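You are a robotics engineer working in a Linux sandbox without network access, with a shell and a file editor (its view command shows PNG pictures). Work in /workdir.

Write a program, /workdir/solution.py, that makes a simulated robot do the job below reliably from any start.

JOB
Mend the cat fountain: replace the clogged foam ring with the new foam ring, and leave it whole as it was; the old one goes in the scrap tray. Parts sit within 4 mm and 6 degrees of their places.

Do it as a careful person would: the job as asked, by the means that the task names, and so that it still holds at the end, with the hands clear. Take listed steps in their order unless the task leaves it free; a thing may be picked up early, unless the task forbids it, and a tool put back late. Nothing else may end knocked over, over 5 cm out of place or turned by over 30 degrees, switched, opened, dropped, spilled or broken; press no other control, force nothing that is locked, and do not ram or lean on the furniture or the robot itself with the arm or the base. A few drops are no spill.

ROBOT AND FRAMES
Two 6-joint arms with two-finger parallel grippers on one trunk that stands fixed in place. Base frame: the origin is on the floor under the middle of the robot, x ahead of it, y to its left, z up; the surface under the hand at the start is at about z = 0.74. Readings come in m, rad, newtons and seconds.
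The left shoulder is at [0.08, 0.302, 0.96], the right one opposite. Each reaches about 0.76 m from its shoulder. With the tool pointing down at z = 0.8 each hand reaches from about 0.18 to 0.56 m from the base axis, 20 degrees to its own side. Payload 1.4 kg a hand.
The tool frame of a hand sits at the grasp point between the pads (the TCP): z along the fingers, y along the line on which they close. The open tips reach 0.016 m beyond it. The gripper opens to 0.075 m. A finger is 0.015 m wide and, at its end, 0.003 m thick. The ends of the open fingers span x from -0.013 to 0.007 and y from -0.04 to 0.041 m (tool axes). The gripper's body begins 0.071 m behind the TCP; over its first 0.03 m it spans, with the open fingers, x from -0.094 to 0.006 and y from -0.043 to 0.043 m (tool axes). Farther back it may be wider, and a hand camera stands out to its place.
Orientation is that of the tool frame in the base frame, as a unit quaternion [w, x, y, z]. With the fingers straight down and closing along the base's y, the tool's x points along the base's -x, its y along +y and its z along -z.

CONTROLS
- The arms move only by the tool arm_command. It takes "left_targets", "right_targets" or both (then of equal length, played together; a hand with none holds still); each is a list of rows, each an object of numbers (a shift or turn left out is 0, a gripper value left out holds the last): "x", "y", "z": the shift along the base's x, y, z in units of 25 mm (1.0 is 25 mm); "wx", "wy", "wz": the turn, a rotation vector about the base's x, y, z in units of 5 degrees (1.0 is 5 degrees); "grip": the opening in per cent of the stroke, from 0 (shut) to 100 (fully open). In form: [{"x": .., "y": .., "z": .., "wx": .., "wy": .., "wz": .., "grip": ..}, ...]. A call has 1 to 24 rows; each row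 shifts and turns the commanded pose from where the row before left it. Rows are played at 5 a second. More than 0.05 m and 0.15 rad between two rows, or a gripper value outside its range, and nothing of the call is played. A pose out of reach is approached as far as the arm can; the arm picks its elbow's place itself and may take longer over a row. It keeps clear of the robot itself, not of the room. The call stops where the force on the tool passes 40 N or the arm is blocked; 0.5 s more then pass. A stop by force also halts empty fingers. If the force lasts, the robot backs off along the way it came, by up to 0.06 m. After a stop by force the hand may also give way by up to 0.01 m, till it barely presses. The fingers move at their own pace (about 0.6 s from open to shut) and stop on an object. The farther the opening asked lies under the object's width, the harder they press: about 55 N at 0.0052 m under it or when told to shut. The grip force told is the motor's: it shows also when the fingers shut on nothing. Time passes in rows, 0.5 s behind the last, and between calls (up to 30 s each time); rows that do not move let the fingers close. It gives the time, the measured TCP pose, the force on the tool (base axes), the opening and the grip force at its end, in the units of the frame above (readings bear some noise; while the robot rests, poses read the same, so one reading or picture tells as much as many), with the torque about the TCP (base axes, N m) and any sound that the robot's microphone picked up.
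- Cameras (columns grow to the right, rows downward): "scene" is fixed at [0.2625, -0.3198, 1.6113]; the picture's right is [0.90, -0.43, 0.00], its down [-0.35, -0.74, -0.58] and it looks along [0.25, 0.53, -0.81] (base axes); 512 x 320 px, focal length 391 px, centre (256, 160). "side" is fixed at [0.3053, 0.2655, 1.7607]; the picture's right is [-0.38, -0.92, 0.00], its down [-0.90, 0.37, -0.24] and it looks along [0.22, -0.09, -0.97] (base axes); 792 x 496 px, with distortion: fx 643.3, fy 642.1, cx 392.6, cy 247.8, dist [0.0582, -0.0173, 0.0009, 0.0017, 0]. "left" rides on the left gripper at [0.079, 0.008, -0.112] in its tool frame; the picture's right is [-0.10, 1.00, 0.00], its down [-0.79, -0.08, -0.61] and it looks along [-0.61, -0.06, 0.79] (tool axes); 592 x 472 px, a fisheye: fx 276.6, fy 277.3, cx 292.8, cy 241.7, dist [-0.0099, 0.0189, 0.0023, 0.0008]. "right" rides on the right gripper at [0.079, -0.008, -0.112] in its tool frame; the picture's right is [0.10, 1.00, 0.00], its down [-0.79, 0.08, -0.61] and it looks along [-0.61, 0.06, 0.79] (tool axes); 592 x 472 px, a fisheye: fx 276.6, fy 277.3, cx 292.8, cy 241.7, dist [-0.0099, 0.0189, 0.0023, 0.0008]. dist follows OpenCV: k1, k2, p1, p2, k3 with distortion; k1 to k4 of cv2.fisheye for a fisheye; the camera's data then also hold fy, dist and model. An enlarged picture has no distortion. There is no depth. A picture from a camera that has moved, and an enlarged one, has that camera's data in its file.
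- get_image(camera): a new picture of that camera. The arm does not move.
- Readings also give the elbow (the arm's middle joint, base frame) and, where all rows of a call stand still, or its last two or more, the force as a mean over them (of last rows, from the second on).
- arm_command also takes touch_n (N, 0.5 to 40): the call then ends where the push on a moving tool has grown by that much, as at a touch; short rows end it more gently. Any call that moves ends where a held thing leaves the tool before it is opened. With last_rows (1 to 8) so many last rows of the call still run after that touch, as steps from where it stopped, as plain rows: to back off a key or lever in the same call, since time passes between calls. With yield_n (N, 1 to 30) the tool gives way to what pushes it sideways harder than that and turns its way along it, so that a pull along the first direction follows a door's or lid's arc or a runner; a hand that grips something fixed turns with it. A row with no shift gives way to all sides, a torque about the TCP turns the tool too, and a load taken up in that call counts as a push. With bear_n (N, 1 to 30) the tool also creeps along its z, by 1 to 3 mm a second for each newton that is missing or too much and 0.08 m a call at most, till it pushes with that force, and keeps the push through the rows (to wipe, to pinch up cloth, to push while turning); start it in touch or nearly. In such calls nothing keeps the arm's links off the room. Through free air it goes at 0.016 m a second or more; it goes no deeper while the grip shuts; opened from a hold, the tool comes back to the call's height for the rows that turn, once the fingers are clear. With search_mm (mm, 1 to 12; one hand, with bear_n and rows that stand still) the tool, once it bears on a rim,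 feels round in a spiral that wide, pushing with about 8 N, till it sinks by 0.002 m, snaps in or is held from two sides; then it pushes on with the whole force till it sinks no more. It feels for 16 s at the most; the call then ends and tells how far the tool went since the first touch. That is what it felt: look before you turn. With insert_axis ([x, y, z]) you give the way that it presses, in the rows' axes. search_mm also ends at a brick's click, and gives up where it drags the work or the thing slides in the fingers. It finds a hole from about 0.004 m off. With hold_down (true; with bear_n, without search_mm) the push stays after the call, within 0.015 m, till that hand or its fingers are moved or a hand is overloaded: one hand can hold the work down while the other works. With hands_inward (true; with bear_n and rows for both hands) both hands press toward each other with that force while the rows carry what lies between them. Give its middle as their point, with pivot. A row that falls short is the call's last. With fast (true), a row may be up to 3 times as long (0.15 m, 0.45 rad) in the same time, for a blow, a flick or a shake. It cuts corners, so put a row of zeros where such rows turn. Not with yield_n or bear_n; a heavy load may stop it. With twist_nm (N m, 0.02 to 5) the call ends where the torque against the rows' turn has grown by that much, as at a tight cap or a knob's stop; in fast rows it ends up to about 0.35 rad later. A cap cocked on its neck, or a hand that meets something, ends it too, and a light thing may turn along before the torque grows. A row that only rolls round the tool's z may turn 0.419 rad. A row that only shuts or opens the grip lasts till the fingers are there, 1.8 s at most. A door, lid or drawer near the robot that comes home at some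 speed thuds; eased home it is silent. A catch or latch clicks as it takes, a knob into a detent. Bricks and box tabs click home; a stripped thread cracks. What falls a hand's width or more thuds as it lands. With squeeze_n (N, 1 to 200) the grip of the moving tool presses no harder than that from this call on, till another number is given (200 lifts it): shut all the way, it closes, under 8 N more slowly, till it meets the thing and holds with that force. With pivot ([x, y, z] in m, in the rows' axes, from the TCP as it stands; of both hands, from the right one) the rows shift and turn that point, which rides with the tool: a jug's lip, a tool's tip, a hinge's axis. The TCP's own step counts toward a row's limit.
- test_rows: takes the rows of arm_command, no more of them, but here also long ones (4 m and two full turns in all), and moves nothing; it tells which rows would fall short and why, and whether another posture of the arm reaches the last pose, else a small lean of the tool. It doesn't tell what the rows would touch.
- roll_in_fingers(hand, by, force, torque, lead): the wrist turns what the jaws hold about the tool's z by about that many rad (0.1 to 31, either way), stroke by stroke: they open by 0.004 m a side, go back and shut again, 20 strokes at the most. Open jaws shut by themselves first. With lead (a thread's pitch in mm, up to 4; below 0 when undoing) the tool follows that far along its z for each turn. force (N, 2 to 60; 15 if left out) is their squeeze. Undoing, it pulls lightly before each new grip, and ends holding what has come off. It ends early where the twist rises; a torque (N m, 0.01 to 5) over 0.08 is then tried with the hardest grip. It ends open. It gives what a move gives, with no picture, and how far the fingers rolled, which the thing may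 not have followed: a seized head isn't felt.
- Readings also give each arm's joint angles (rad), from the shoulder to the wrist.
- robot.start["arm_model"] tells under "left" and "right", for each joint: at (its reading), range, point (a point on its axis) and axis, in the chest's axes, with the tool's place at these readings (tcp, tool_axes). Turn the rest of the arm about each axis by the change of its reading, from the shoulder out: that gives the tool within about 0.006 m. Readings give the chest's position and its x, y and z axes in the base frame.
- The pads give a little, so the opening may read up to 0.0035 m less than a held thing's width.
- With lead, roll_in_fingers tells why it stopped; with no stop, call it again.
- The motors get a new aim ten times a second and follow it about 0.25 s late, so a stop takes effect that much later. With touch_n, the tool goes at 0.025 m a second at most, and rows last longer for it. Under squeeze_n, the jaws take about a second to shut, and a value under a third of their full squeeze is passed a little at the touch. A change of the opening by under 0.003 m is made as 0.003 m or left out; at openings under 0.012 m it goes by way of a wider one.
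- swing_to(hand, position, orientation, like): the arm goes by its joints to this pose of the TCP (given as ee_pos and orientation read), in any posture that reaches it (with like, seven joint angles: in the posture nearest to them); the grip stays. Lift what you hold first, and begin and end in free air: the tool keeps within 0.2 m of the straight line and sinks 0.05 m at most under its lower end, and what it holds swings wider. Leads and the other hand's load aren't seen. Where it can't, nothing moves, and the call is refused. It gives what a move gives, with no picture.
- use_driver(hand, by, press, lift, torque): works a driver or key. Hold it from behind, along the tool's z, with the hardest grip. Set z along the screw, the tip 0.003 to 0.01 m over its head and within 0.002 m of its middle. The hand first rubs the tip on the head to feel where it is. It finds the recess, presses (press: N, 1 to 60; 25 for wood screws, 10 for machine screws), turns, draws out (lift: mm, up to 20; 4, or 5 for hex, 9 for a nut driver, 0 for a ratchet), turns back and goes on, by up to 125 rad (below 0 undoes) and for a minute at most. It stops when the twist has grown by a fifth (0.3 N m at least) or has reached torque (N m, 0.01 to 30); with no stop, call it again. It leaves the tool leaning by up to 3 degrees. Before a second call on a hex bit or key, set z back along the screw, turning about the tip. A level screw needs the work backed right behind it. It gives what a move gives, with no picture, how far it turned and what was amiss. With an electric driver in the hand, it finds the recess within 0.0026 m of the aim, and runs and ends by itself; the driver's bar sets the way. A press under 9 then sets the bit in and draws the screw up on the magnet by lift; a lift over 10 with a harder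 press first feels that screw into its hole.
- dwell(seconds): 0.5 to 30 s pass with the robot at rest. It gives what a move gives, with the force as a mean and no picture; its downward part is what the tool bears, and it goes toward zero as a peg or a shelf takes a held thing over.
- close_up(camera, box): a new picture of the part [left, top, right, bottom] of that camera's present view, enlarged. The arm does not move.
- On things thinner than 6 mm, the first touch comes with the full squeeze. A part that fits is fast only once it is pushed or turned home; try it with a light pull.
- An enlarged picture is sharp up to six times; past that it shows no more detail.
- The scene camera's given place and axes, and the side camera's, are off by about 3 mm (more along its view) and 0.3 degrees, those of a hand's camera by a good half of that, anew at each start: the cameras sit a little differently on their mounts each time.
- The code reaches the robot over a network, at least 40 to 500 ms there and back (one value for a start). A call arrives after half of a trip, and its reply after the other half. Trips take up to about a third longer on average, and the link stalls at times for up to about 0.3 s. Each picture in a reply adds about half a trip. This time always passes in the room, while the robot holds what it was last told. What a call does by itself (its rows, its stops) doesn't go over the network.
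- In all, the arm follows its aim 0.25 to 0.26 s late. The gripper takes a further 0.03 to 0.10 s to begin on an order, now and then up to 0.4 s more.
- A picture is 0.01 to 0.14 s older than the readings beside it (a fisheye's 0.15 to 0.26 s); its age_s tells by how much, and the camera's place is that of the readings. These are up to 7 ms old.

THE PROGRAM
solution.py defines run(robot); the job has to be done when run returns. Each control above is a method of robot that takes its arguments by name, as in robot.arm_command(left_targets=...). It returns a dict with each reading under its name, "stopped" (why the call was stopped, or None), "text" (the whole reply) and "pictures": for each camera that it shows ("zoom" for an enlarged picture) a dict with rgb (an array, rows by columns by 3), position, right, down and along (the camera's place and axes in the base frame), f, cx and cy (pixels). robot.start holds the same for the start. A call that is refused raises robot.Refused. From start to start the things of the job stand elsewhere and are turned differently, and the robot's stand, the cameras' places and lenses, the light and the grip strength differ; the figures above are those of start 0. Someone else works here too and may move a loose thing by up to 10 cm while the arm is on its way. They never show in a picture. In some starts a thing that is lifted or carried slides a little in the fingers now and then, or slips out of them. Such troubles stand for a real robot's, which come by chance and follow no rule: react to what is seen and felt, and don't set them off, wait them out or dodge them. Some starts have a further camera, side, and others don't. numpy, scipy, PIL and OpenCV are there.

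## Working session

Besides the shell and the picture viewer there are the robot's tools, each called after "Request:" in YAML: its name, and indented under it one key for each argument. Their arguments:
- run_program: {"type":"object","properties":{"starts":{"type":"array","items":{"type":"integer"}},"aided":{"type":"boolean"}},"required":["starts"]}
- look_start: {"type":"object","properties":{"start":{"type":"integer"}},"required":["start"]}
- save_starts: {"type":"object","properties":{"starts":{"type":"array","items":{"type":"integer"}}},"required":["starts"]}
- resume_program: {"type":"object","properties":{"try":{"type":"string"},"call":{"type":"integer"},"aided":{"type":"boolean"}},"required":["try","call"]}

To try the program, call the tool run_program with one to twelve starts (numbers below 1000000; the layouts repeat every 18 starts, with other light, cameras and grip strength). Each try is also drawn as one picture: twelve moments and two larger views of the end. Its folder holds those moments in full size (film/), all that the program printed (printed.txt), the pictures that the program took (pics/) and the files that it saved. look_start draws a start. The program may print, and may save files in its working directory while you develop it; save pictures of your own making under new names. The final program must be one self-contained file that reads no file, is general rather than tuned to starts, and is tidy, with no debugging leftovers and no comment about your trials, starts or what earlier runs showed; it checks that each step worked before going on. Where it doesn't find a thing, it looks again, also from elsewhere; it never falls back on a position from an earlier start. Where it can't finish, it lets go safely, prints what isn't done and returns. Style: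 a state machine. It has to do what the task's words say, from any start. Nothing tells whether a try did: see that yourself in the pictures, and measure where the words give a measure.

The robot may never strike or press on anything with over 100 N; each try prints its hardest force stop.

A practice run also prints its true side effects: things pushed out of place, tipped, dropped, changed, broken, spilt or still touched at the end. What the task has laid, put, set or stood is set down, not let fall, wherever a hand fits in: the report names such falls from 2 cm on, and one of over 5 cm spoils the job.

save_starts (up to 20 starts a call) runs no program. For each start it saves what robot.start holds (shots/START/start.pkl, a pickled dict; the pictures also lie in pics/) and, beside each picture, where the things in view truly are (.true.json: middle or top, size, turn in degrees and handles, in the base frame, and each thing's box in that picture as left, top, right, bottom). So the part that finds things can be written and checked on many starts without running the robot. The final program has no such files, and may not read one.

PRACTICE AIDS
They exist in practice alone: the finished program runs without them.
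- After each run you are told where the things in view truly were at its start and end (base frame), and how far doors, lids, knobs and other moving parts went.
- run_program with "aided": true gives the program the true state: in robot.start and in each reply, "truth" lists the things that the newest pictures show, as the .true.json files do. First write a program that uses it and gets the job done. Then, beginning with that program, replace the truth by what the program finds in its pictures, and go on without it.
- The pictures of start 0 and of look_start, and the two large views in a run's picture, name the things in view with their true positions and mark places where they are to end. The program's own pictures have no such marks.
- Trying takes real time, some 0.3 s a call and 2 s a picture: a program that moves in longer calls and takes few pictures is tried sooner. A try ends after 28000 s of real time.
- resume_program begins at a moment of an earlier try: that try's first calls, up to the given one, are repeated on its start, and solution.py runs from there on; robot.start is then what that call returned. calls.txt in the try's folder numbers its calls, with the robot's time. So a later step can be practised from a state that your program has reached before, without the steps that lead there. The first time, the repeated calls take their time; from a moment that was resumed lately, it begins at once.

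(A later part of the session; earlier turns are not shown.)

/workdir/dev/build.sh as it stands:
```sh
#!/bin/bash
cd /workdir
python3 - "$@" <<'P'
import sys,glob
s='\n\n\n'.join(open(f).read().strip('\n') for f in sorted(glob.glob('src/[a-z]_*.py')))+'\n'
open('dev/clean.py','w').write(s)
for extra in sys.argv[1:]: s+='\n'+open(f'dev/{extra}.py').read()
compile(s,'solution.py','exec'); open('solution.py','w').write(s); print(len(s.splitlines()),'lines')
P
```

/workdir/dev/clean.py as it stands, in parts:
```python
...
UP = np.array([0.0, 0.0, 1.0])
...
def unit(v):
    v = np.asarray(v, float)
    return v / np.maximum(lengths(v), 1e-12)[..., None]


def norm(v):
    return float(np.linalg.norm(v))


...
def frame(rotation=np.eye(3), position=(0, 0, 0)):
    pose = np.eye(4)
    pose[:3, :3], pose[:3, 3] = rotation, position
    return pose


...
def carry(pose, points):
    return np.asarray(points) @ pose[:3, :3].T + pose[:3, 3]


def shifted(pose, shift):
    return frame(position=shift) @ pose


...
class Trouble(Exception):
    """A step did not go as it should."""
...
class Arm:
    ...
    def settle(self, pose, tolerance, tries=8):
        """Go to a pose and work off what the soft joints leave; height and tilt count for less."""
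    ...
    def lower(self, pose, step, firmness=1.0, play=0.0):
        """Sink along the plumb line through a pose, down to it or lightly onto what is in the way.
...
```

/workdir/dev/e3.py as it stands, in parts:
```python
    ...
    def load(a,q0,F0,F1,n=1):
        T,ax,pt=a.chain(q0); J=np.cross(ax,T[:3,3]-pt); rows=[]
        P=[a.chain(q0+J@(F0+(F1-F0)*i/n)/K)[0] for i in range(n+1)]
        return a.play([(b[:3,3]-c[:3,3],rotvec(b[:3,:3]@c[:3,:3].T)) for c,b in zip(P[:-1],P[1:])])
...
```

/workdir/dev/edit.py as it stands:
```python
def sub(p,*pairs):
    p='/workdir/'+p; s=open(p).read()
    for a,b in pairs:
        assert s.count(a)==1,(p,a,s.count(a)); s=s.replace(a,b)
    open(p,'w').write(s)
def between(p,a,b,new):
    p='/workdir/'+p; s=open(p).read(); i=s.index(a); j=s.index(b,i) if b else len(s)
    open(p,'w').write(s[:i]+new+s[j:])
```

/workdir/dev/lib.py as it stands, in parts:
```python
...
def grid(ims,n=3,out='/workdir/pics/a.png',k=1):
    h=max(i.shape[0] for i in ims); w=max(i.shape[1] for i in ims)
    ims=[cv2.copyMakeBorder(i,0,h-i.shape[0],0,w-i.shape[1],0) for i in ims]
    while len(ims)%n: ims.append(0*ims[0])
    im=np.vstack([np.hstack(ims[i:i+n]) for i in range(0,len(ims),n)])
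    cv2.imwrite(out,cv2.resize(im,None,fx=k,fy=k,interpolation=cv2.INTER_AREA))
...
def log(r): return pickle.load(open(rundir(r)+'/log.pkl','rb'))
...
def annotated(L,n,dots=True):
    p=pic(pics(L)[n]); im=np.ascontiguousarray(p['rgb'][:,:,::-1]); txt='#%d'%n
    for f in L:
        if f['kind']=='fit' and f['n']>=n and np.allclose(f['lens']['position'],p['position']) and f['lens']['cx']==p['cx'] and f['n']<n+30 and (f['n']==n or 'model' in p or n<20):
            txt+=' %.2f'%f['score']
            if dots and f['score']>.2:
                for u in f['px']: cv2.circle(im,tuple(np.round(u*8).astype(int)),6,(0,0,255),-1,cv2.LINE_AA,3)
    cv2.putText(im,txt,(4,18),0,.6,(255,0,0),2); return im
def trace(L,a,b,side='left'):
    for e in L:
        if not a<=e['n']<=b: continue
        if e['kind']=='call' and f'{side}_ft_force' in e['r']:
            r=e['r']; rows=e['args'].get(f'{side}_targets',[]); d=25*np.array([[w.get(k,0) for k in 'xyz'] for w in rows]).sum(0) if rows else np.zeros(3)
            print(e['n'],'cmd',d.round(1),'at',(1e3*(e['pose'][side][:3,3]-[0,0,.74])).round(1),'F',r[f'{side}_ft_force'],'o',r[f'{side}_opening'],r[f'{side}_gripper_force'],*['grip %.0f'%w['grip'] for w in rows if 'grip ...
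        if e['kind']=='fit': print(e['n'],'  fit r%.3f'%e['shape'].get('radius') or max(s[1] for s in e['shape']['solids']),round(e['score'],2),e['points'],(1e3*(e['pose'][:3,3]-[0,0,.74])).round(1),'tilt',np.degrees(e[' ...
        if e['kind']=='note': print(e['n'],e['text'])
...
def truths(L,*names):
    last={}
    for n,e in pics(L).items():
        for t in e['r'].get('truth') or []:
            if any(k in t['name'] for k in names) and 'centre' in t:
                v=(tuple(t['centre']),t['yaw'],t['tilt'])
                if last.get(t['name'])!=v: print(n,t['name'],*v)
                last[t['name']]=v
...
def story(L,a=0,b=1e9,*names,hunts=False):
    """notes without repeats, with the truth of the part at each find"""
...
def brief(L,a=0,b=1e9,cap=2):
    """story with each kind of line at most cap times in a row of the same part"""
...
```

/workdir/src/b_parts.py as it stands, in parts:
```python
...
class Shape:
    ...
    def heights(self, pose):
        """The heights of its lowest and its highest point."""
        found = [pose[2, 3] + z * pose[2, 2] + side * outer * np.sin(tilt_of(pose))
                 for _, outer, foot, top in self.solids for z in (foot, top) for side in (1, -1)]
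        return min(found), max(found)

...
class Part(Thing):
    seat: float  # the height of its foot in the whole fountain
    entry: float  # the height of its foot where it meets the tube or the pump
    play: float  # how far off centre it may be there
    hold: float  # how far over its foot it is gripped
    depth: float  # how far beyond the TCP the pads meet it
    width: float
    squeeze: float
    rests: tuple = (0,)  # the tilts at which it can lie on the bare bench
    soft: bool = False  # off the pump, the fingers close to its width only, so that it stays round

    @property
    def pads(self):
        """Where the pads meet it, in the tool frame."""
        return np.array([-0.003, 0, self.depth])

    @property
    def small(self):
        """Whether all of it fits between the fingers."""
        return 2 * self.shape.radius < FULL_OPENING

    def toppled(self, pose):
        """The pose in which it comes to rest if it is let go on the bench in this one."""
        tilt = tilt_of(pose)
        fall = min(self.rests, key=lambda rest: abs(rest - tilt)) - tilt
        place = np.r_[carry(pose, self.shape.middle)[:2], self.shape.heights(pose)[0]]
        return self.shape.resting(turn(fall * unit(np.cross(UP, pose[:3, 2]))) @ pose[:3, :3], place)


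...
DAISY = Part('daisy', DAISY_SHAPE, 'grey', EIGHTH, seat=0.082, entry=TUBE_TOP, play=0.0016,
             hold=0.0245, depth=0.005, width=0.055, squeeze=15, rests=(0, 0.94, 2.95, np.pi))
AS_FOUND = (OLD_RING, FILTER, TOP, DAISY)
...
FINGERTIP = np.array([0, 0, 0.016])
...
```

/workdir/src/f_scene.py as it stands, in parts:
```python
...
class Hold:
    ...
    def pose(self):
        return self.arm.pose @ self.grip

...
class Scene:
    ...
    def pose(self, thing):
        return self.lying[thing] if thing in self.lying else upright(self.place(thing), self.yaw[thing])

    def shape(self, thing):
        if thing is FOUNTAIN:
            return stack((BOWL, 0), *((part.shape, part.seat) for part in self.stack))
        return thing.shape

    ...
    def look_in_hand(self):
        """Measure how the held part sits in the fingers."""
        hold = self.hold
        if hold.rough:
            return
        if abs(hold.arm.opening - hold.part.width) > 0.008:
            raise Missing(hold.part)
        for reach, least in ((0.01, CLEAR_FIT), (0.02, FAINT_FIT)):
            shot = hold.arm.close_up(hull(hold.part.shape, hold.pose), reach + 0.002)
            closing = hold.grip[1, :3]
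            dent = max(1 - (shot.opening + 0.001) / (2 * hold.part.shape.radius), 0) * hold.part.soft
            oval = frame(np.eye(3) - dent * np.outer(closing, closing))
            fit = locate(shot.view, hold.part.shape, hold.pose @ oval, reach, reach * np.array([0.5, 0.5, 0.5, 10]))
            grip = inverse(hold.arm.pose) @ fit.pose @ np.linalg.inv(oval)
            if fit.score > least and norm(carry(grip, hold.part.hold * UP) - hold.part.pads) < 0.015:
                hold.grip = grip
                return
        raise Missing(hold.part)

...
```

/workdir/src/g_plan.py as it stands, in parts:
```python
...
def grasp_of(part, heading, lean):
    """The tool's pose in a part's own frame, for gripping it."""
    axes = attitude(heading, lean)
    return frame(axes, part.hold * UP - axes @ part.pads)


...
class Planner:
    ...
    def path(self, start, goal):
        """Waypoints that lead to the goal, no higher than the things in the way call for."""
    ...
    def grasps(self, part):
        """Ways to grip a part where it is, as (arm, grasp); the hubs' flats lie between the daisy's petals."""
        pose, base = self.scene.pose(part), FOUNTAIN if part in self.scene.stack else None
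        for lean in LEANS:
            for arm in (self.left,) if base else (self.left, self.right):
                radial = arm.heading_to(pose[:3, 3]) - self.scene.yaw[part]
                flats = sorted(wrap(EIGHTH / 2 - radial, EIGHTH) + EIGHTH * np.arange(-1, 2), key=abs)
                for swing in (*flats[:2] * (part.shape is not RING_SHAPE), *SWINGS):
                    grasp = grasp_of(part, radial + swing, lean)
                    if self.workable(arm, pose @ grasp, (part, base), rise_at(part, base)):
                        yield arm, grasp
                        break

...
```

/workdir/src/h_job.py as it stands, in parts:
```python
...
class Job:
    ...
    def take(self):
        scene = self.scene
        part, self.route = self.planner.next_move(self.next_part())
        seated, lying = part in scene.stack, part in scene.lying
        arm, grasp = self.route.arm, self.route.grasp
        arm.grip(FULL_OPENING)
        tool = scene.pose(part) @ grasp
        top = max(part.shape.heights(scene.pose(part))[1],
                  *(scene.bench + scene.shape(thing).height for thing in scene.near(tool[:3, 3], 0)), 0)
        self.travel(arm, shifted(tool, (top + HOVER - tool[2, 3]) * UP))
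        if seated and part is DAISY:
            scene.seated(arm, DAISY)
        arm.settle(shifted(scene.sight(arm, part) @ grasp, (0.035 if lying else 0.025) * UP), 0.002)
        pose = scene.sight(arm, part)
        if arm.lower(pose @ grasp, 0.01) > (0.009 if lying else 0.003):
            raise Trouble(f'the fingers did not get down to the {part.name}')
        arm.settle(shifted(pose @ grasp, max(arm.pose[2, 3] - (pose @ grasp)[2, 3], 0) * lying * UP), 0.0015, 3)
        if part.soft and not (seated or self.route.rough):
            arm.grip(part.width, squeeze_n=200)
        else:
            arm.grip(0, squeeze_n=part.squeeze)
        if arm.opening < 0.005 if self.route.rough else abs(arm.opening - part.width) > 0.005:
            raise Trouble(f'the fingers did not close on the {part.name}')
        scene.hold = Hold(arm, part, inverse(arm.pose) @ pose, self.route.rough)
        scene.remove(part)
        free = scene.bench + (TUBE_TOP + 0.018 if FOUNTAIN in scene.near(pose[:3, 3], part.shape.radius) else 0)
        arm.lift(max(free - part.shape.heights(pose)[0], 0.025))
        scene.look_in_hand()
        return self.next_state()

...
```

Request:
run_program:
  starts: [143,146]
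  aided: true

```text
start 143: the program ran to its end; ended at 916 s after 674 calls; force stops 0; side effects: cf spout on the floor; picture: runs/042_start143/film.png
truly, at the start (base frame, m): cat fountain bowl middle [0.551, 0.154, 0.789], turned -42.0 degrees; new foam ring middle [0.337, -0.013, 0.754], turned -10.0 degrees; fountain top middle [0.551, 0.154, 0.812], turned -42.0 degrees; daisy spout middle [0.551, 0.154, 0.839], turned -42.0 degrees; scrap top [0.497, -0.097, 0.744], turned -109.0 degrees; scrap tray middle [0.497, -0.097, 0.752], turned -109.0 degrees; label middle [0.479, -0.4, 0.815], turned -90.0 degrees
truly, at the end (base frame, m): cat fountain bowl middle [0.553, 0.153, 0.789], turned -42.0 degrees; new foam ring middle [0.337, -0.013, 0.754], turned -10.0 degrees; fountain top middle [0.553, 0.152, 0.812], turned -40.0 degrees; scrap top [0.497, -0.097, 0.744], turned -109.0 degrees; label middle [0.479, -0.4, 0.815], turned -90.0 degrees; label feeder middle [0.516, -0.4, 0.777], turned -90.0 degrees; mailer left inner wall middle [0.44, -0.546, 0.741], turned to 0.0 degrees (shut 90.0, open 0.0); mailer left front ear middle [0.343, -0.637, 0.741], turned to -0.0 degrees (shut 90.0, open 0.0); mailer left wall top middle [0.44, -0.585, 0.741], turned to -0.0 degrees (shut 90.0, open 0.0); mailer left outer wall middle [0.44, -0.625, 0.741], turned to 0.0 degrees (shut 90.0, open 0.0); rain roof middle [0.465, 0.61, 0.758], turned 0.0 degrees
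truly, parts that move: mailer left inner wall turns from 90 (shut) to 0 (open) degrees: 0 at the start, 0 to 0 on the way, 0 at the end; mailer left front ear turns from 90 (shut) to 0 (open) degrees: -0 at the start, -0 to -0 on the way, -0 at the end; mailer left wall top turns from 90 (shut) to 0 (open) degrees: -0 at the start, -0 to -0 on the way, -0 at the end; mailer left outer wall turns from 90 (shut) to 0 (open) degrees: 0 at the start, 0 to 0 on the way, 0 at the end; mailer front wall turns from 90 (shut) to 0 (open) degrees: 0 at the start, 0 to 0 on the way, 0 at the end; mailer left back ear turns from 90 (shut) to 0 (open) degrees: 0 at the start, 0 to 0 on the way, 0 at the end
#67 take daisy TROUBLE the daisy is not found
#190 take daisy TROUBLE the fingers did not get down to the daisy
#225 take daisy TROUBLE the fingers did not get down to the daisy
#260 take daisy TROUBLE the fingers did not get down to the daisy
#295 take daisy TROUBLE the fingers did not get down to the daisy
#332 take daisy TROUBLE the fingers did not get down to the daisy
#367 take daisy TROUBLE the fingers did not get down to the daisy
Given up, because the daisy is not found. Not done: fit the new ring, fit the filter, fit the top, fit the daisy, press the daisy home, scrap the clogged ring.

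start 146: the program ran to its end; ended at 437 s after 300 calls; force stops 0; side effects: none; picture: runs/042_start146/film.png
truly, at the start (base frame, m): cat fountain bowl middle [0.39, 0.286, 0.789], turned -46.0 degrees; new foam ring middle [0.588, 0.2, 0.754], turned -70.0 degrees; fountain top middle [0.39, 0.286, 0.812], turned -46.0 degrees; daisy spout middle [0.39, 0.286, 0.839], turned -46.0 degrees; scrap top [0.525, -0.01, 0.744], turned -90.0 degrees; label middle [0.479, -0.2, 0.815], turned -90.0 degrees; mailer left inner wall middle [0.44, -0.346, 0.741], turned to 0.0 degrees (shut 90.0, open 0.0); mailer left wall top middle [0.44, -0.385, 0.741], turned to -0.0 degrees (shut 90.0, open 0.0); label feeder middle [0.516, -0.2, 0.777], turned -90.0 degrees; mailer left outer wall middle [0.44, -0.425, 0.741], turned to 0.0 degrees (shut 90.0, open 0.0); mailer left front ear middle [0.343, -0.437, 0.741], turned to -0.0 degrees (shut 90.0, open 0.0); mailer left back ear middle [0.537, -0.437, 0.741], turned to 0.0 degrees (shut 90.0, open 0.0); mailer middle [0.44, -0.56, 0.741], turned -90.0 degrees; mailer front wall middle [0.342, -0.56, 0.741], turned to 0.0 degrees (shut 90.0, open 0.0); mailer left lid wing middle [0.635, -0.446, 0.741], turned to 0.0 degrees (shut 90.0, open 0.0); mailer back wall middle [0.538, -0.56, 0.741], turned to -0.0 degrees (shut 90.0, open 0.0)
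truly, at the end (base frame, m): cat fountain bowl middle [0.391, 0.286, 0.789], turned -46.0 degrees; new foam ring middle [0.588, 0.2, 0.754], turned -70.0 degrees; fountain top middle [0.391, 0.286, 0.812], turned -46.0 degrees; daisy spout middle [0.355, 0.43, 0.756], turned -52.0 degrees; scrap top [0.525, -0.01, 0.744], turned -90.0 degrees; mailer left front ear middle [0.343, -0.437, 0.741], turned to -0.0 degrees (shut 90.0, open 0.0); mailer left inner wall middle [0.44, -0.346, 0.741], turned to 0.0 degrees (shut 90.0, open 0.0); mailer left wall top middle [0.44, -0.385, 0.741], turned to -0.0 degrees (shut 90.0, open 0.0); mailer left outer wall middle [0.44, -0.425, 0.741], turned to 0.0 degrees (shut 90.0, open 0.0); mailer front wall middle [0.342, -0.56, 0.741], turned to 0.0 degrees (shut 90.0, open 0.0); label middle [0.479, -0.2, 0.815], turned -90.0 degrees; rain roof middle [0.465, 0.81, 0.758], turned 0.0 degrees; mailer middle [0.44, -0.56, 0.741], turned -90.0 degrees; label feeder middle [0.516, -0.2, 0.777], turned -90.0 degrees; mailer left back ear middle [0.537, -0.437, 0.741], turned to 0.0 degrees (shut 90.0, open 0.0); mailer right front ear middle [0.343, -0.683, 0.741], turned to -0.0 degrees (shut 90.0, open 0.0)
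truly, parts that move: mailer left inner wall turns from 90 (shut) to 0 (open) degrees: 0 at the start, 0 to 0 on the way, 0 at the end; mailer left wall top turns from 90 (shut) to 0 (open) degrees: -0 at the start, -0 to -0 on the way, -0 at the end; mailer left outer wall turns from 90 (shut) to 0 (open) degrees: 0 at the start, 0 to 0 on the way, 0 at the end; mailer left front ear turns from 90 (shut) to 0 (open) degrees: -0 at the start, -0 to -0 on the way, -0 at the end; mailer left back ear turns from 90 (shut) to 0 (open) degrees: 0 at the start, 0 to 0 on the way, 0 at the end; mailer front wall turns from 90 (shut) to 0 (open) degrees: 0 at the start, 0 to 0 on the way, 0 at the end; mailer left lid wing turns from 90 (shut) to 0 (open) degrees: 0 at the start, 0 to 0 on the way, 0 at the end; mailer back wall turns from 90 (shut) to 0 (open) degrees: -0 at the start, -0 to -0 on the way, -0 at the end
rounds done
```

```bash
cd /workdir && python3 -c "
exec(open('dev/lib.py').read())
for r in ('42:143','42:146'):
    print(r); L=log(r); brief(L,cap=7)
L=log('42:143'); trace(L,176,191)
" | cut -c1-150
```

```text
42:143
survey daisy #0-28  
  #47  heard: pop 
#67 take daisy TROUBLE the daisy is not found 
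take daisy #49-67 left l20 [0.375 0.225] 
  FOUND #98 daisy [0.378 0.225 0.754] tilt 1  0.61 [([0.362, 0.228, 0.756], 0)]
take daisy #98-116 left l20 [0.375 0.225] 
DROP #119 daisy [-0.128  0.053  0.09 ] 
  FOUND #139 daisy [0.441 0.199 0.754] tilt 0  0.63 [([0.425, 0.204, 0.756], 0)]
take daisy #139-156 left l20 [0.375 0.22 ] 
DROP #159 daisy [-0.184  0.072  0.09 ] 
  FOUND #179 daisy [0.454 0.161 0.758] tilt 180 lying 0.63 [([0.44, 0.167, 0.756], 180)]
#190 take daisy TROUBLE the fingers did not get down to the daisy 
take daisy #179-190 left l-160 [0.375  0.2351] 
  FOUND #216 daisy [0.455 0.161 0.758] tilt 180 lying 0.62 [([0.44, 0.167, 0.756], 180)]
#225 take daisy TROUBLE the fingers did not get down to the daisy 
take daisy #216-225 left l-160 [0.375 0.235] 
  FOUND #250 daisy [0.454 0.161 0.758] tilt 179 lying 0.62 [([0.44, 0.167, 0.756], 180)]
#260 take daisy TROUBLE the fingers did not get down to the daisy 
take daisy #250-260 left l-160 [0.375  0.2351] 
  FOUND #286 daisy [0.455 0.161 0.758] tilt 180 lying 0.62 [([0.44, 0.167, 0.756], 180)]
#295 take daisy TROUBLE the fingers did not get down to the daisy 
take daisy #286-295 left l-160 [0.375 0.235] 
  FOUND #321 daisy [0.454 0.162 0.758] tilt 180 lying 0.62 [([0.44, 0.167, 0.756], 180)]
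#332 take daisy TROUBLE the fingers did not get down to the daisy 
  FOUND #358 daisy [0.455 0.161 0.759] tilt 180 lying 0.61 [([0.44, 0.167, 0.756], 180)]
#367 take daisy TROUBLE the fingers did not get down to the daisy 
  FOUND #392 daisy [0.454 0.162 0.758] tilt 180 lying 0.63 [([0.44, 0.167, 0.756], 180)]
give_up daisy #672-674  
{'takedaisy#tcpuleftl': 13, 'FOUND#daisytiltlyingconf': 9}
42:146
survey daisy #0-28  
  #47  heard: pop 
take daisy #49-68 left l20 [0.495 0.17 ] 
DROP #71 daisy [-0.028 -0.025  0.125] 
  FOUND #88 daisy [0.368 0.256 0.821] tilt 0 lying 0.72 [([0.365, 0.255, 0.821], 0)]
take daisy #88-107 left l20 [0.495 0.17 ] 
take daisy #128-146 left l20 [0.495 0.17 ] 
DROP #149 daisy [ 0.07 -0.08  0.09] 
  FOUND #169 daisy [0.508 0.128 0.759] tilt 53 lying 0.57 [([0.505, 0.125, 0.758], 54)]
take daisy #169-188 left l60 [0.3276 0.4153] 
  FOUND #221 daisy [0.324 0.412 0.755] tilt 0  0.64 [([0.324, 0.413, 0.756], 0)]
take daisy #221-239 left l20 [0.335 0.415] 
DROP #242 daisy [-0.052  0.114  0.09 ] 
  FOUND #262 daisy [0.349 0.441 0.758] tilt 53 lying 0.57 [([0.349, 0.442, 0.758], 54)]
take daisy #262-280 left l20 [0.355 0.43 ] 
{}
176   fit r0.026 0.6 231.0 [454.2 159.9  31.9] tilt [ 0.  -0.2] moved [14.2 -5.1 33.3]
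176   hunt #176 0.60 n231 at [0.454 0.16  0.758] tilt 180 [0.59, 0.53, 0.52]
177 cmd [-17.   35.5  -3.9] at [430.8 200.2 121.9] F [1.9, 0.3, 0.2] o 0.075 0.1 
179   fit r0.026 0.66 293.0 [453.9 161.5  31.7] tilt [-0.3 -0.4] moved [13.9 -3.5 33.1]
179   hunt #179 0.66 n293 at [0.454 0.161 0.758] tilt 180 [0.65, 0.65, 0.65]
179   FOUND #179 daisy [0.454 0.161 0.758] tilt 180 lying conf [0.63, 0.63, 0.63, 0.63, 0.63]
179 search daisy #163-179 t250 cpu10.2 
179 STATE take daisy
180 cmd [0 0 0] at [430.5 200.4 121.9] F [2.8, -1.0, 0.1] o 0.075 0.1 grip 100 
181 cmd [ 22.  -36.6 -52.7] at [448.5 163.1  80.1] F [0.9, 0.0, 1.8] o 0.075 0.1 
182   fit r0.026 0.59 346.3333333333333 [454.7 160.4  32.2] tilt [-0.3  0.1] moved [ 0.8 -1.1  0.7]
183 cmd [  1.8  -1.  -33.3] at [450.2 163.2  45.9] F [-5.0, 1.4, 1.2] o 0.075 0.0 
184   fit r0.026 0.57 360.66666666666663 [454.7 160.3  32. ] tilt [-0.3  0.2] moved [ 0.1 -0.1 -0.2]
185 cmd [  0.2  -1.3 -10.1] at [453.2 161.   36.4] F [0.7, 0.6, 1.2] o 0.075 0.0 
186 cmd [-2.9  0.8 -9.9] at [451.1 161.1  28. ] F [0.3, 1.1, 1.0] o 0.075 0.0 
187 cmd [-0.8  0.6 -4.7] at [449.7 161.9  23.6] F [-1.2, 0.2, 2.7] o 0.075 0.0 
188 cmd [ 0.6 -0.1 -3. ] at [449.6 161.9  23.5] F [-0.4, 0.3, 4.4] o 0.075 0.0 
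189 cmd [ 0.7 -0.1 -3. ] at [449.8 162.1  23.4] F [-3.9, 0.7, 5.4] o 0.075 0.0 
190 cmd [-1.3  0.4  5.8] at [449.3 162.3  23.1] F [-0.4, 0.1, 1.2] o 0.075 0.1 
190 #190 take daisy TROUBLE the fingers did not get down to the daisy
190 take daisy #179-190 t270 cpu1.0 left l-160 [0.375  0.2351]
190 STATE recover daisy
191 cmd [ 0.  -0.1  7. ] at [449.2 163.5  23. ] F [3.7, -1.6, -2.1] o 0.075 0.0 
```

```bash
cd /workdir && python3 -c "
exec(open('dev/lib.py').read())
L=log('42:143'); story(L,393,600); 
trace(L,66,70)
grid([annotated(L,n) for n in (66,67)],2,k=.6)
" | cut -c1-150
```

```text
take daisy #392-413 t551 cpu1.1 left l-160 [0.375  0.2351] 
  FOUND #444 daisy [0.379 0.239 0.758] tilt 180 lying conf [0.62, 0.62, 0.62, 0.62, 0.62] [([0.363, 0.242, 0.756], 180)]
take daisy #444-464 t612 cpu1.7 left l140 [0.3611 0.257 ] 
  FOUND #506 daisy [0.357 0.247 0.755] tilt 54 lying conf [0.52, 0.52, 0.52, 0.52, 0.51] [([0.342, 0.25, 0.758], 54)]
take daisy #506-526 t692 cpu1.4 left l30 [0.375 0.225] 
take daisy #544-561 t728 cpu1.3 left l20 [0.375 0.225] 
  #562 stopped in row 6 (left hand): the held thing left the tool; the commanded pose is now the measured one heard: thud, thud 
66   fit r0.026 0.23 304.0 [566.5 146.7 109.3] tilt [-0.8 -0.4] moved [-1.4  1.4 -5.7]
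67   fit r0.026 0.29 268.0 [566.9 146.3 106.9] tilt [-2.2  0.5] moved [-1.1  1.  -8.1]
67 #67 take daisy TROUBLE the daisy is not found
67 take daisy #49-67 t104 cpu2.3 left l20 [0.375 0.225]
67 STATE recover daisy
68 cmd [0 0 0] at [563.7 147.5 140. ] F [1.1, 0.4, -2.2] o 0.0522 11.8 grip 62 
69 cmd [0.1 0.  7. ] at [565.3 146.5 149.3] F [-0.1, 0.1, -1.6] o 0.0522 11.6 
69 recover daisy #67-69 t107 cpu0.0 
69 STATE search daisy
69 search daisy #69-69 t107 cpu0.1 
69 STATE park daisy
70 cmd [-197.4   72.2  -86.3] at [374.  226.2  74.8] F [1.4, 0.3, 1.3] o 0.0522 12.4 
```

View /workdir/pics/a.png

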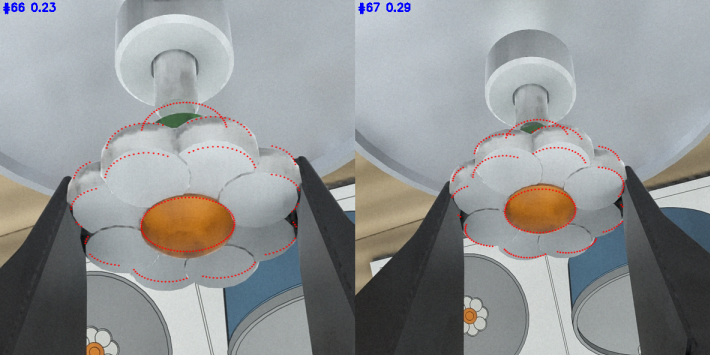

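```bash
cd /workdir && python3 -c "
exec(open('dev/lib.py').read())
L=log('42:143'); trace(L,52,66); trace(L,553,564)
for e in L:
    if e['kind']=='call' and e['n']==562: print(e['r']['clock'],[ (round(w['x']*25,1),round(w['y']*25,1),round(w['z']*25,1)) for w in e['args']['left_targets']]); print(e['r']['text'][-420:])
    if e['kind']=='call' and e['n']==561: print(e['r']['clock'])
truths([e for e in L if e['n']>540],'daisy')
grid([annotated(L,n,False) for n in (561,66)],2,k=.8)
" | cut -c1-200
```

```text
52   fit r0.086 0.65 465.0 [567.3 144.8  -1.4] tilt [0.3 0.1] moved [ 0.9 -0.3  0.4]
52   fit r0.026 0.61 92.0 [568.  144.9  82. ] tilt [0.4 0.3] moved [0.5 0.1 1.3]
53   fit r0.086 0.66 466.0 [567.9 144.5  -0.3] tilt [0.1 0.1] moved [ 0.9 -0.4  1.3]
54 cmd [  0.6   0.2 -23.9] at [562.7 145.3 134.4] F [-0.4, 0.0, 0.5] o 0.0744 0.1 
55   fit r0.086 0.65 412.0 [567.8 144.8  -0.6] tilt [0.1 0.1] moved [0.4 0.1 1. ]
56 cmd [  0.9   1.1 -10. ] at [564.6 145.1 122.2] F [-4.4, 0.9, 0.4] o 0.0744 0.0 
57 cmd [-0.9  1.2 -3.2] at [564.  146.3 116.1] F [5.9, -1.9, 1.0] o 0.0744 0.1 
58 cmd [-0.4  0.  -3.1] at [563.3 147.1 110.2] F [6.5, -2.5, 0.9] o 0.0744 0.1 
59 cmd [ 0.3 -0.8 -3.1] at [563.1 146.8 108.6] F [-1.8, 0.1, -0.1] o 0.0744 0.0 
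60 cmd [0 0 0] at [563.4 147.  106.1] F [-3.3, 0.6, -0.5] o 0.0522 11.3 grip 0 
61 cmd [-0. -0.  7.] at [563.9 147.3 110.7] F [2.0, -0.2, -0.7] o 0.0522 11.8 
62 cmd [-0.4 -0.3  9.9] at [563.3 147.2 113.8] F [-0.9, -0.3, -2.1] o 0.0522 10.9 
63 cmd [ 0.2 -0.2  9.8] at [562.9 146.1 121.1] F [4.2, -2.0, -0.6] o 0.0522 11.8 
64 cmd [ 0.6  0.9 10. ] at [559.7 147.9 130.1] F [2.0, -0.9, -1.3] o 0.0522 11.7 
65 cmd [ 3.7 -0.8  9.7] at [563.5 147.4 139.8] F [0.1, -0.4, -0.7] o 0.0528 0.0 
66   fit r0.026 0.23 304.0 [566.5 146.7 109.3] tilt [-0.8 -0.4] moved [-1.4  1.4 -5.7]
553 cmd [ 0.7  1.3 -3.1] at [372.5 226.4  34.7] F [-0.6, -1.1, 0.6] o 0.0747 0.1 
554 cmd [-1.2  0.2 -2.9] at [372.4 226.6  31.3] F [1.4, -0.4, 1.3] o 0.0747 0.1 
555 cmd [-1.1 -0.  -2.9] at [370.7 226.8  27.5] F [-2.3, -0.1, 2.2] o 0.0747 0.1 
556 cmd [0 0 0] at [369.6 227.2  26.1] F [-0.3, 0.1, 0.2] o 0.0525 10.9 grip 0 
557 cmd [0.1 0.  7. ] at [366.3 228.1  26.8] F [0.3, 0.0, -2.6] o 0.0525 10.5 
558 cmd [ 3.4 -0.8  6.7] at [369.7 226.5  33.7] F [-0.6, 0.9, -2.6] o 0.0525 11.6 
559 cmd [-0.1  0.6 10.1] at [369.4 227.   44. ] F [-2.9, 1.1, 0.5] o 0.0525 10.6 
560 cmd [0.3 0.1 9.1] at [369.5 227.6  52.8] F [-0.1, -1.4, -1.7] o 0.0525 10.4 
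561   fit r0.026 0.48 301.66666666666663 [373.  226.5  18.7] tilt [ 2.  -0.6] moved [-2.5  0.7 -7.1]
561 take daisy #544-561 t728 cpu1.3 left l20 [0.375 0.225]
562 cmd [205.6 -56.5 104.4] at [430.8 211.2 147.3] F [0.0, 0.7, -0.4] o 0.0219 0.1 stopped in row 6 (left hand): the held thing left the tool; the commanded pose is now the measured one
562   #562 stopped in row 6 (left hand): the held thing left the tool; the commanded pose is now the measured one heard: thud, thud
562 STATE recover daisy
562 #562 recover daisy TROUBLE the daisy is not found
562 recover daisy #562-562 t732 cpu0.0 
562 STATE recover daisy
563 cmd [0 0 0] at [430.7 211.  147.2] F [-1.2, -0.3, 0.9] o 0.0159 0.2 grip 21 
564 cmd [0 0 0] at [430.6 210.9 147.2] F [0.6, 0.2, -0.4] o 0.075 0.1 grip 100 
564 recover daisy #562-564 t734 cpu0.0 
564 STATE search daisyTraceback (most recent call last):
  File "<string>", line 6, in <module>
    if e['kind']=='call' and e['n']==561: print(e['r']['clock'])
                                                ~~~~~~^^^^^^^^^
KeyError: 'clock'
```

View /workdir/pics/a.png

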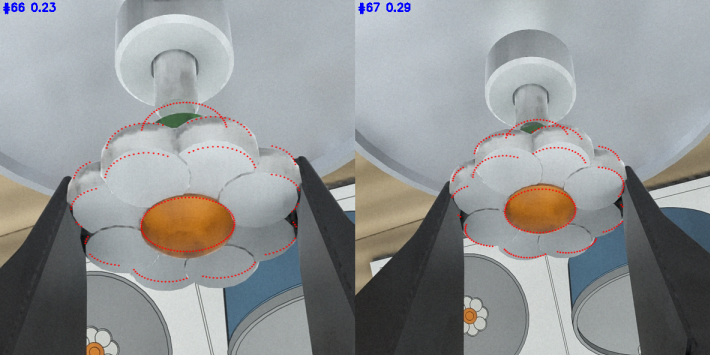

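```bash
cd /workdir && cat > dev/t26.py <<'E'
exec(open('/workdir/dev/lib.py').read())
for d in sorted(glob.glob('/workdir/runs/*/log.pkl')):
    k=int(d.split('/')[-2][:3])
    if k<int(sys.argv[1]): continue
    L=pickle.load(open(d,'rb')); out=[]; last=None; o=None
    for e in L:
        if e['kind']=='fit' and 'slack' in e and abs(e['slack'][3]-10*e['reach'])<1e-9 and e['reach'] in (.01,.02):
            m=1e3*(e['pose']-e['expected'])[:3,3]; t=np.degrees(np.arccos(np.clip(unit(e['pose'][:3,2])@unit(e['expected'][:3,2]),-1,1)))
            if abs(m[2])>3.5 or t>7: out.append('#%d r%.0f dz%.0f t%.0f s%.2f'%(e['n'],1e3*e['shape'].get('radius',0),m[2],t,e['score']))
        if e['kind']=='call' and 'left_opening' in e['r']:
            r=e['r']; rows=e['args'].get('left_targets') or [{}]
            if o and o[1]>5 and r['left_gripper_force']<.4*o[1] and 'grip' not in rows[0] and not any('grip' in w for w in rows): out.append('#%d RELAX o%.1f>%.1f f%.0f>%.1f'%(e['n'],1e3*o[0],1e3*r['left_opening'],o[1],r['left_gripper_force']))
            o=(r['left_opening'],r['left_gripper_force'])
    if out: print(d.split('/')[-2],'; '.join(out)[:520])
E
python3 dev/t26.py 18; python3 -c "
exec(open('dev/lib.py').read())
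L=log('42:143'); truths([e for e in L if e['n']>550],'daisy')
grid([annotated(L,n,False) for n in (561,156,116)],3,k=.6)"
```

```text
022_start12 #173 RELAX o57.6>55.7 f8>1.8
022_start13 #312 r86 dz-6 t0 s0.66
029_start111 #106 r86 dz-4 t1 s0.66
029_start116 #110 r86 dz-6 t1 s0.63
034_start137 #106 r86 dz-4 t1 s0.68; #244 r29 dz-7 t2 s0.62
034_start141 #113 r86 dz-6 t0 s0.61
041_start143 #357 r58 dz-7 t1 s0.77; #460 r86 dz-5 t3 s0.69
042_start143 #65 RELAX o52.2>52.8 f12>0.0; #66 r26 dz-6 t1 s0.23; #67 r26 dz-8 t2 s0.29; #561 r26 dz-7 t2 s0.48; #562 RELAX o52.5>21.9 f10>0.1
561 daisy spout (0.356, 0.23, 0.776) -82.0 2
565 daisy spout (0.617, -0.16, 0.018) -92.0 54
```

View /workdir/pics/a.png

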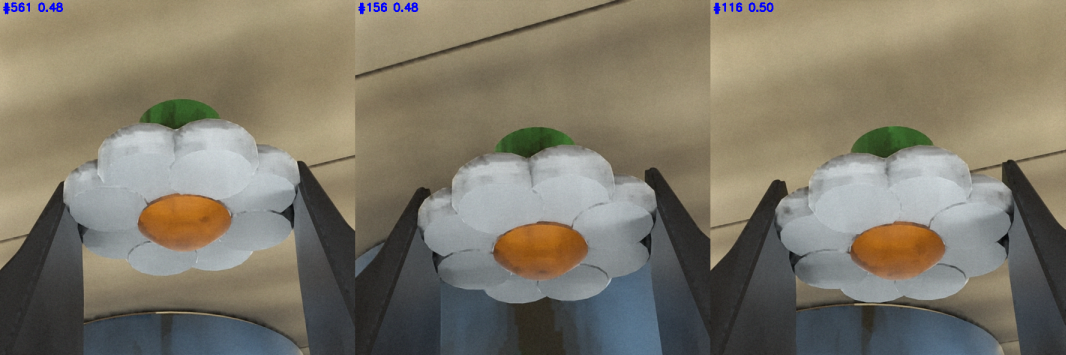

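```bash
cd /workdir && python3 - <<'E'
import sys; sys.path.insert(0,'dev')
from edit import *
sub('src/b_parts.py',
("""    soft: bool = False  # off""","""    plunge: float = 0.0  # how much deeper it is gripped where it stands upright
    soft: bool = False  # off"""),
("width=0.055, squeeze=15, rests=(0, 0.94, 2.95, np.pi))","width=0.055, squeeze=9, rests=(0, 0.94, 2.95, np.pi), plunge=0.007)"))
sub('src/g_plan.py',
("""                    grasp = grasp_of(part, radial + swing, lean)
""","""                    grasp = grasp_of(part, radial + swing, lean) @ frame(position=(0, 0, part.plunge))
"""))
sub('src/f_scene.py',
("norm(carry(grip, hold.part.hold * UP) - hold.part.pads) < 0.015:","norm(carry(grip - hold.grip, hold.part.hold * UP)) < 0.015:"))
sub('src/h_job.py',
("""        if arm.lower(pose @ grasp, 0.01) > (0.009 if lying else 0.003):
            raise Trouble(f'the fingers did not get down to the {part.name}')
        arm.settle(shifted(pose @ grasp, max(arm.pose[2, 3] - (pose @ grasp)[2, 3], 0) * lying * UP), 0.0015, 3)
""","""        tool = pose @ grasp
        sunk = max(part.shape.heights(pose)[0] - carry(tool, FINGERTIP)[2], 0)  # the fingertips land so much early
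        left = arm.lower(tool, 0.01)
        if left > sunk + (0.009 if lying else 0.003 + part.plunge):
            raise Trouble(f'the fingers did not get down to the {part.name}')
        arm.settle(shifted(tool, max(left, 0) * UP), 0.0015, 3)
"""))
E
dev/build.sh probe dropd
```

```text
2154 lines
```

Request:
run_program:
  starts: [143,137]
  aided: true

```text
start 143: the program ran to its end; ended at 395 s after 303 calls; force stops 0; side effects: none; picture: runs/043_start143/film.png
truly, at the start (base frame, m): cat fountain bowl middle [0.551, 0.154, 0.789], turned -42.0 degrees; new foam ring middle [0.337, -0.013, 0.754], turned -10.0 degrees; fountain top middle [0.551, 0.154, 0.812], turned -42.0 degrees; daisy spout middle [0.551, 0.154, 0.839], turned -42.0 degrees; scrap top [0.497, -0.097, 0.744], turned -109.0 degrees; scrap tray middle [0.497, -0.097, 0.752], turned -109.0 degrees; label middle [0.479, -0.4, 0.815], turned -90.0 degrees
truly, at the end (base frame, m): cat fountain bowl middle [0.551, 0.154, 0.789], turned -42.0 degrees; new foam ring middle [0.337, -0.013, 0.754], turned -10.0 degrees; fountain top middle [0.551, 0.154, 0.812], turned -42.0 degrees; daisy spout middle [0.404, 0.215, 0.756], turned -80.0 degrees; scrap top [0.497, -0.097, 0.744], turned -109.0 degrees; label middle [0.479, -0.4, 0.815], turned -90.0 degrees; label feeder middle [0.516, -0.4, 0.777], turned -90.0 degrees; scrap tray middle [0.497, -0.097, 0.752], turned -109.0 degrees; mailer left inner wall middle [0.44, -0.546, 0.741], turned to 0.0 degrees (shut 90.0, open 0.0); rain roof middle [0.465, 0.61, 0.758], turned 0.0 degrees; mailer left front ear middle [0.343, -0.637, 0.741], turned to -0.0 degrees (shut 90.0, open 0.0); mailer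 left wall top middle [0.44, -0.585, 0.741], turned to -0.0 degrees (shut 90.0, open 0.0); mailer left outer wall middle [0.44, -0.625, 0.741], turned to 0.0 degrees (shut 90.0, open 0.0); leaflet middle [0.826, 0.127, 0.873], turned -93.0 degrees
truly, parts that move: mailer left inner wall turns from 90 (shut) to 0 (open) degrees: 0 at the start, 0 to 0 on the way, 0 at the end; mailer left front ear turns from 90 (shut) to 0 (open) degrees: -0 at the start, -0 to -0 on the way, -0 at the end; mailer left wall top turns from 90 (shut) to 0 (open) degrees: -0 at the start, -0 to -0 on the way, -0 at the end; mailer left outer wall turns from 90 (shut) to 0 (open) degrees: 0 at the start, 0 to 0 on the way, 0 at the end; mailer front wall turns from 90 (shut) to 0 (open) degrees: 0 at the start, 0 to 0 on the way, 0 at the end; mailer left back ear turns from 90 (shut) to 0 (open) degrees: 0 at the start, 0 to 0 on the way, 0 at the end
rounds done

start 137: the program ran to its end; ended at 917 s after 621 calls; force stops 0; side effects: none; picture: runs/043_start137/film.png
truly, at the start (base frame, m): cat fountain bowl middle [0.536, 0.091, 0.789], turned -91.0 degrees; new foam ring middle [0.374, -0.009, 0.754], turned -155.0 degrees; fountain top middle [0.536, 0.091, 0.812], turned -91.0 degrees; daisy spout middle [0.536, 0.091, 0.839], turned -91.0 degrees; scrap top [0.575, -0.11, 0.744], turned -90.0 degrees; label middle [0.529, -0.3, 0.815], turned -90.0 degrees; scrap tray middle [0.575, -0.11, 0.752], turned -90.0 degrees; label feeder middle [0.566, -0.3, 0.777], turned -90.0 degrees
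truly, at the end (base frame, m): cat fountain bowl middle [0.536, 0.091, 0.789], turned -91.0 degrees; new foam ring middle [0.374, -0.009, 0.754], turned -155.0 degrees; fountain top middle [0.536, 0.09, 0.812], turned -91.0 degrees; daisy spout middle [0.42, 0.169, 0.756], turned 79.0 degrees; scrap top [0.575, -0.11, 0.744], turned -90.0 degrees; scrap tray middle [0.575, -0.11, 0.752], turned -90.0 degrees; mailer left front ear middle [0.393, -0.537, 0.741], turned to -0.0 degrees (shut 90.0, open 0.0); label middle [0.529, -0.3, 0.815], turned -90.0 degrees; mailer left inner wall middle [0.49, -0.446, 0.741], turned to 0.0 degrees (shut 90.0, open 0.0); mailer left wall top middle [0.49, -0.485, 0.741], turned to -0.0 degrees (shut 90.0, open 0.0); mailer left outer wall middle [0.49, -0.525, 0.741], turned to 0.0 degrees (shut 90.0, open 0.0); label feeder middle [0.566, -0.3, 0.777], turned -90.0 degrees; mailer front wall middle [0.392, -0.66, 0.741], turned to 0.0 degrees (shut 90.0, open 0.0); leaflet middle [0.843, 0.028, 0.873], turned -76.0 degrees
truly, parts that move: mailer left front ear turns from 90 (shut) to 0 (open) degrees: -0 at the start, -0 to -0 on the way, -0 at the end; mailer left inner wall turns from 90 (shut) to 0 (open) degrees: 0 at the start, 0 to 0 on the way, 0 at the end; mailer left wall top turns from 90 (shut) to 0 (open) degrees: -0 at the start, -0 to -0 on the way, -0 at the end; mailer left outer wall turns from 90 (shut) to 0 (open) degrees: 0 at the start, 0 to 0 on the way, 0 at the end; mailer front wall turns from 90 (shut) to 0 (open) degrees: 0 at the start, 0 to 0 on the way, 0 at the end; mailer right front ear turns from 90 (shut) to 0 (open) degrees: -0 at the start, -0 to -0 on the way, -0 at the end; mailer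 left back ear turns from 90 (shut) to 0 (open) degrees: 0 at the start, 0 to 0 on the way, 0 at the end
#96 take daisy TROUBLE the daisy is not found
REFUSED arm_command Trouble('arm_command was refused: row 1 steps farther than a row can; nothing moved')
#140 take daisy TROUBLE arm_command was refused: row 1 steps farther than a row can;
rounds done
```

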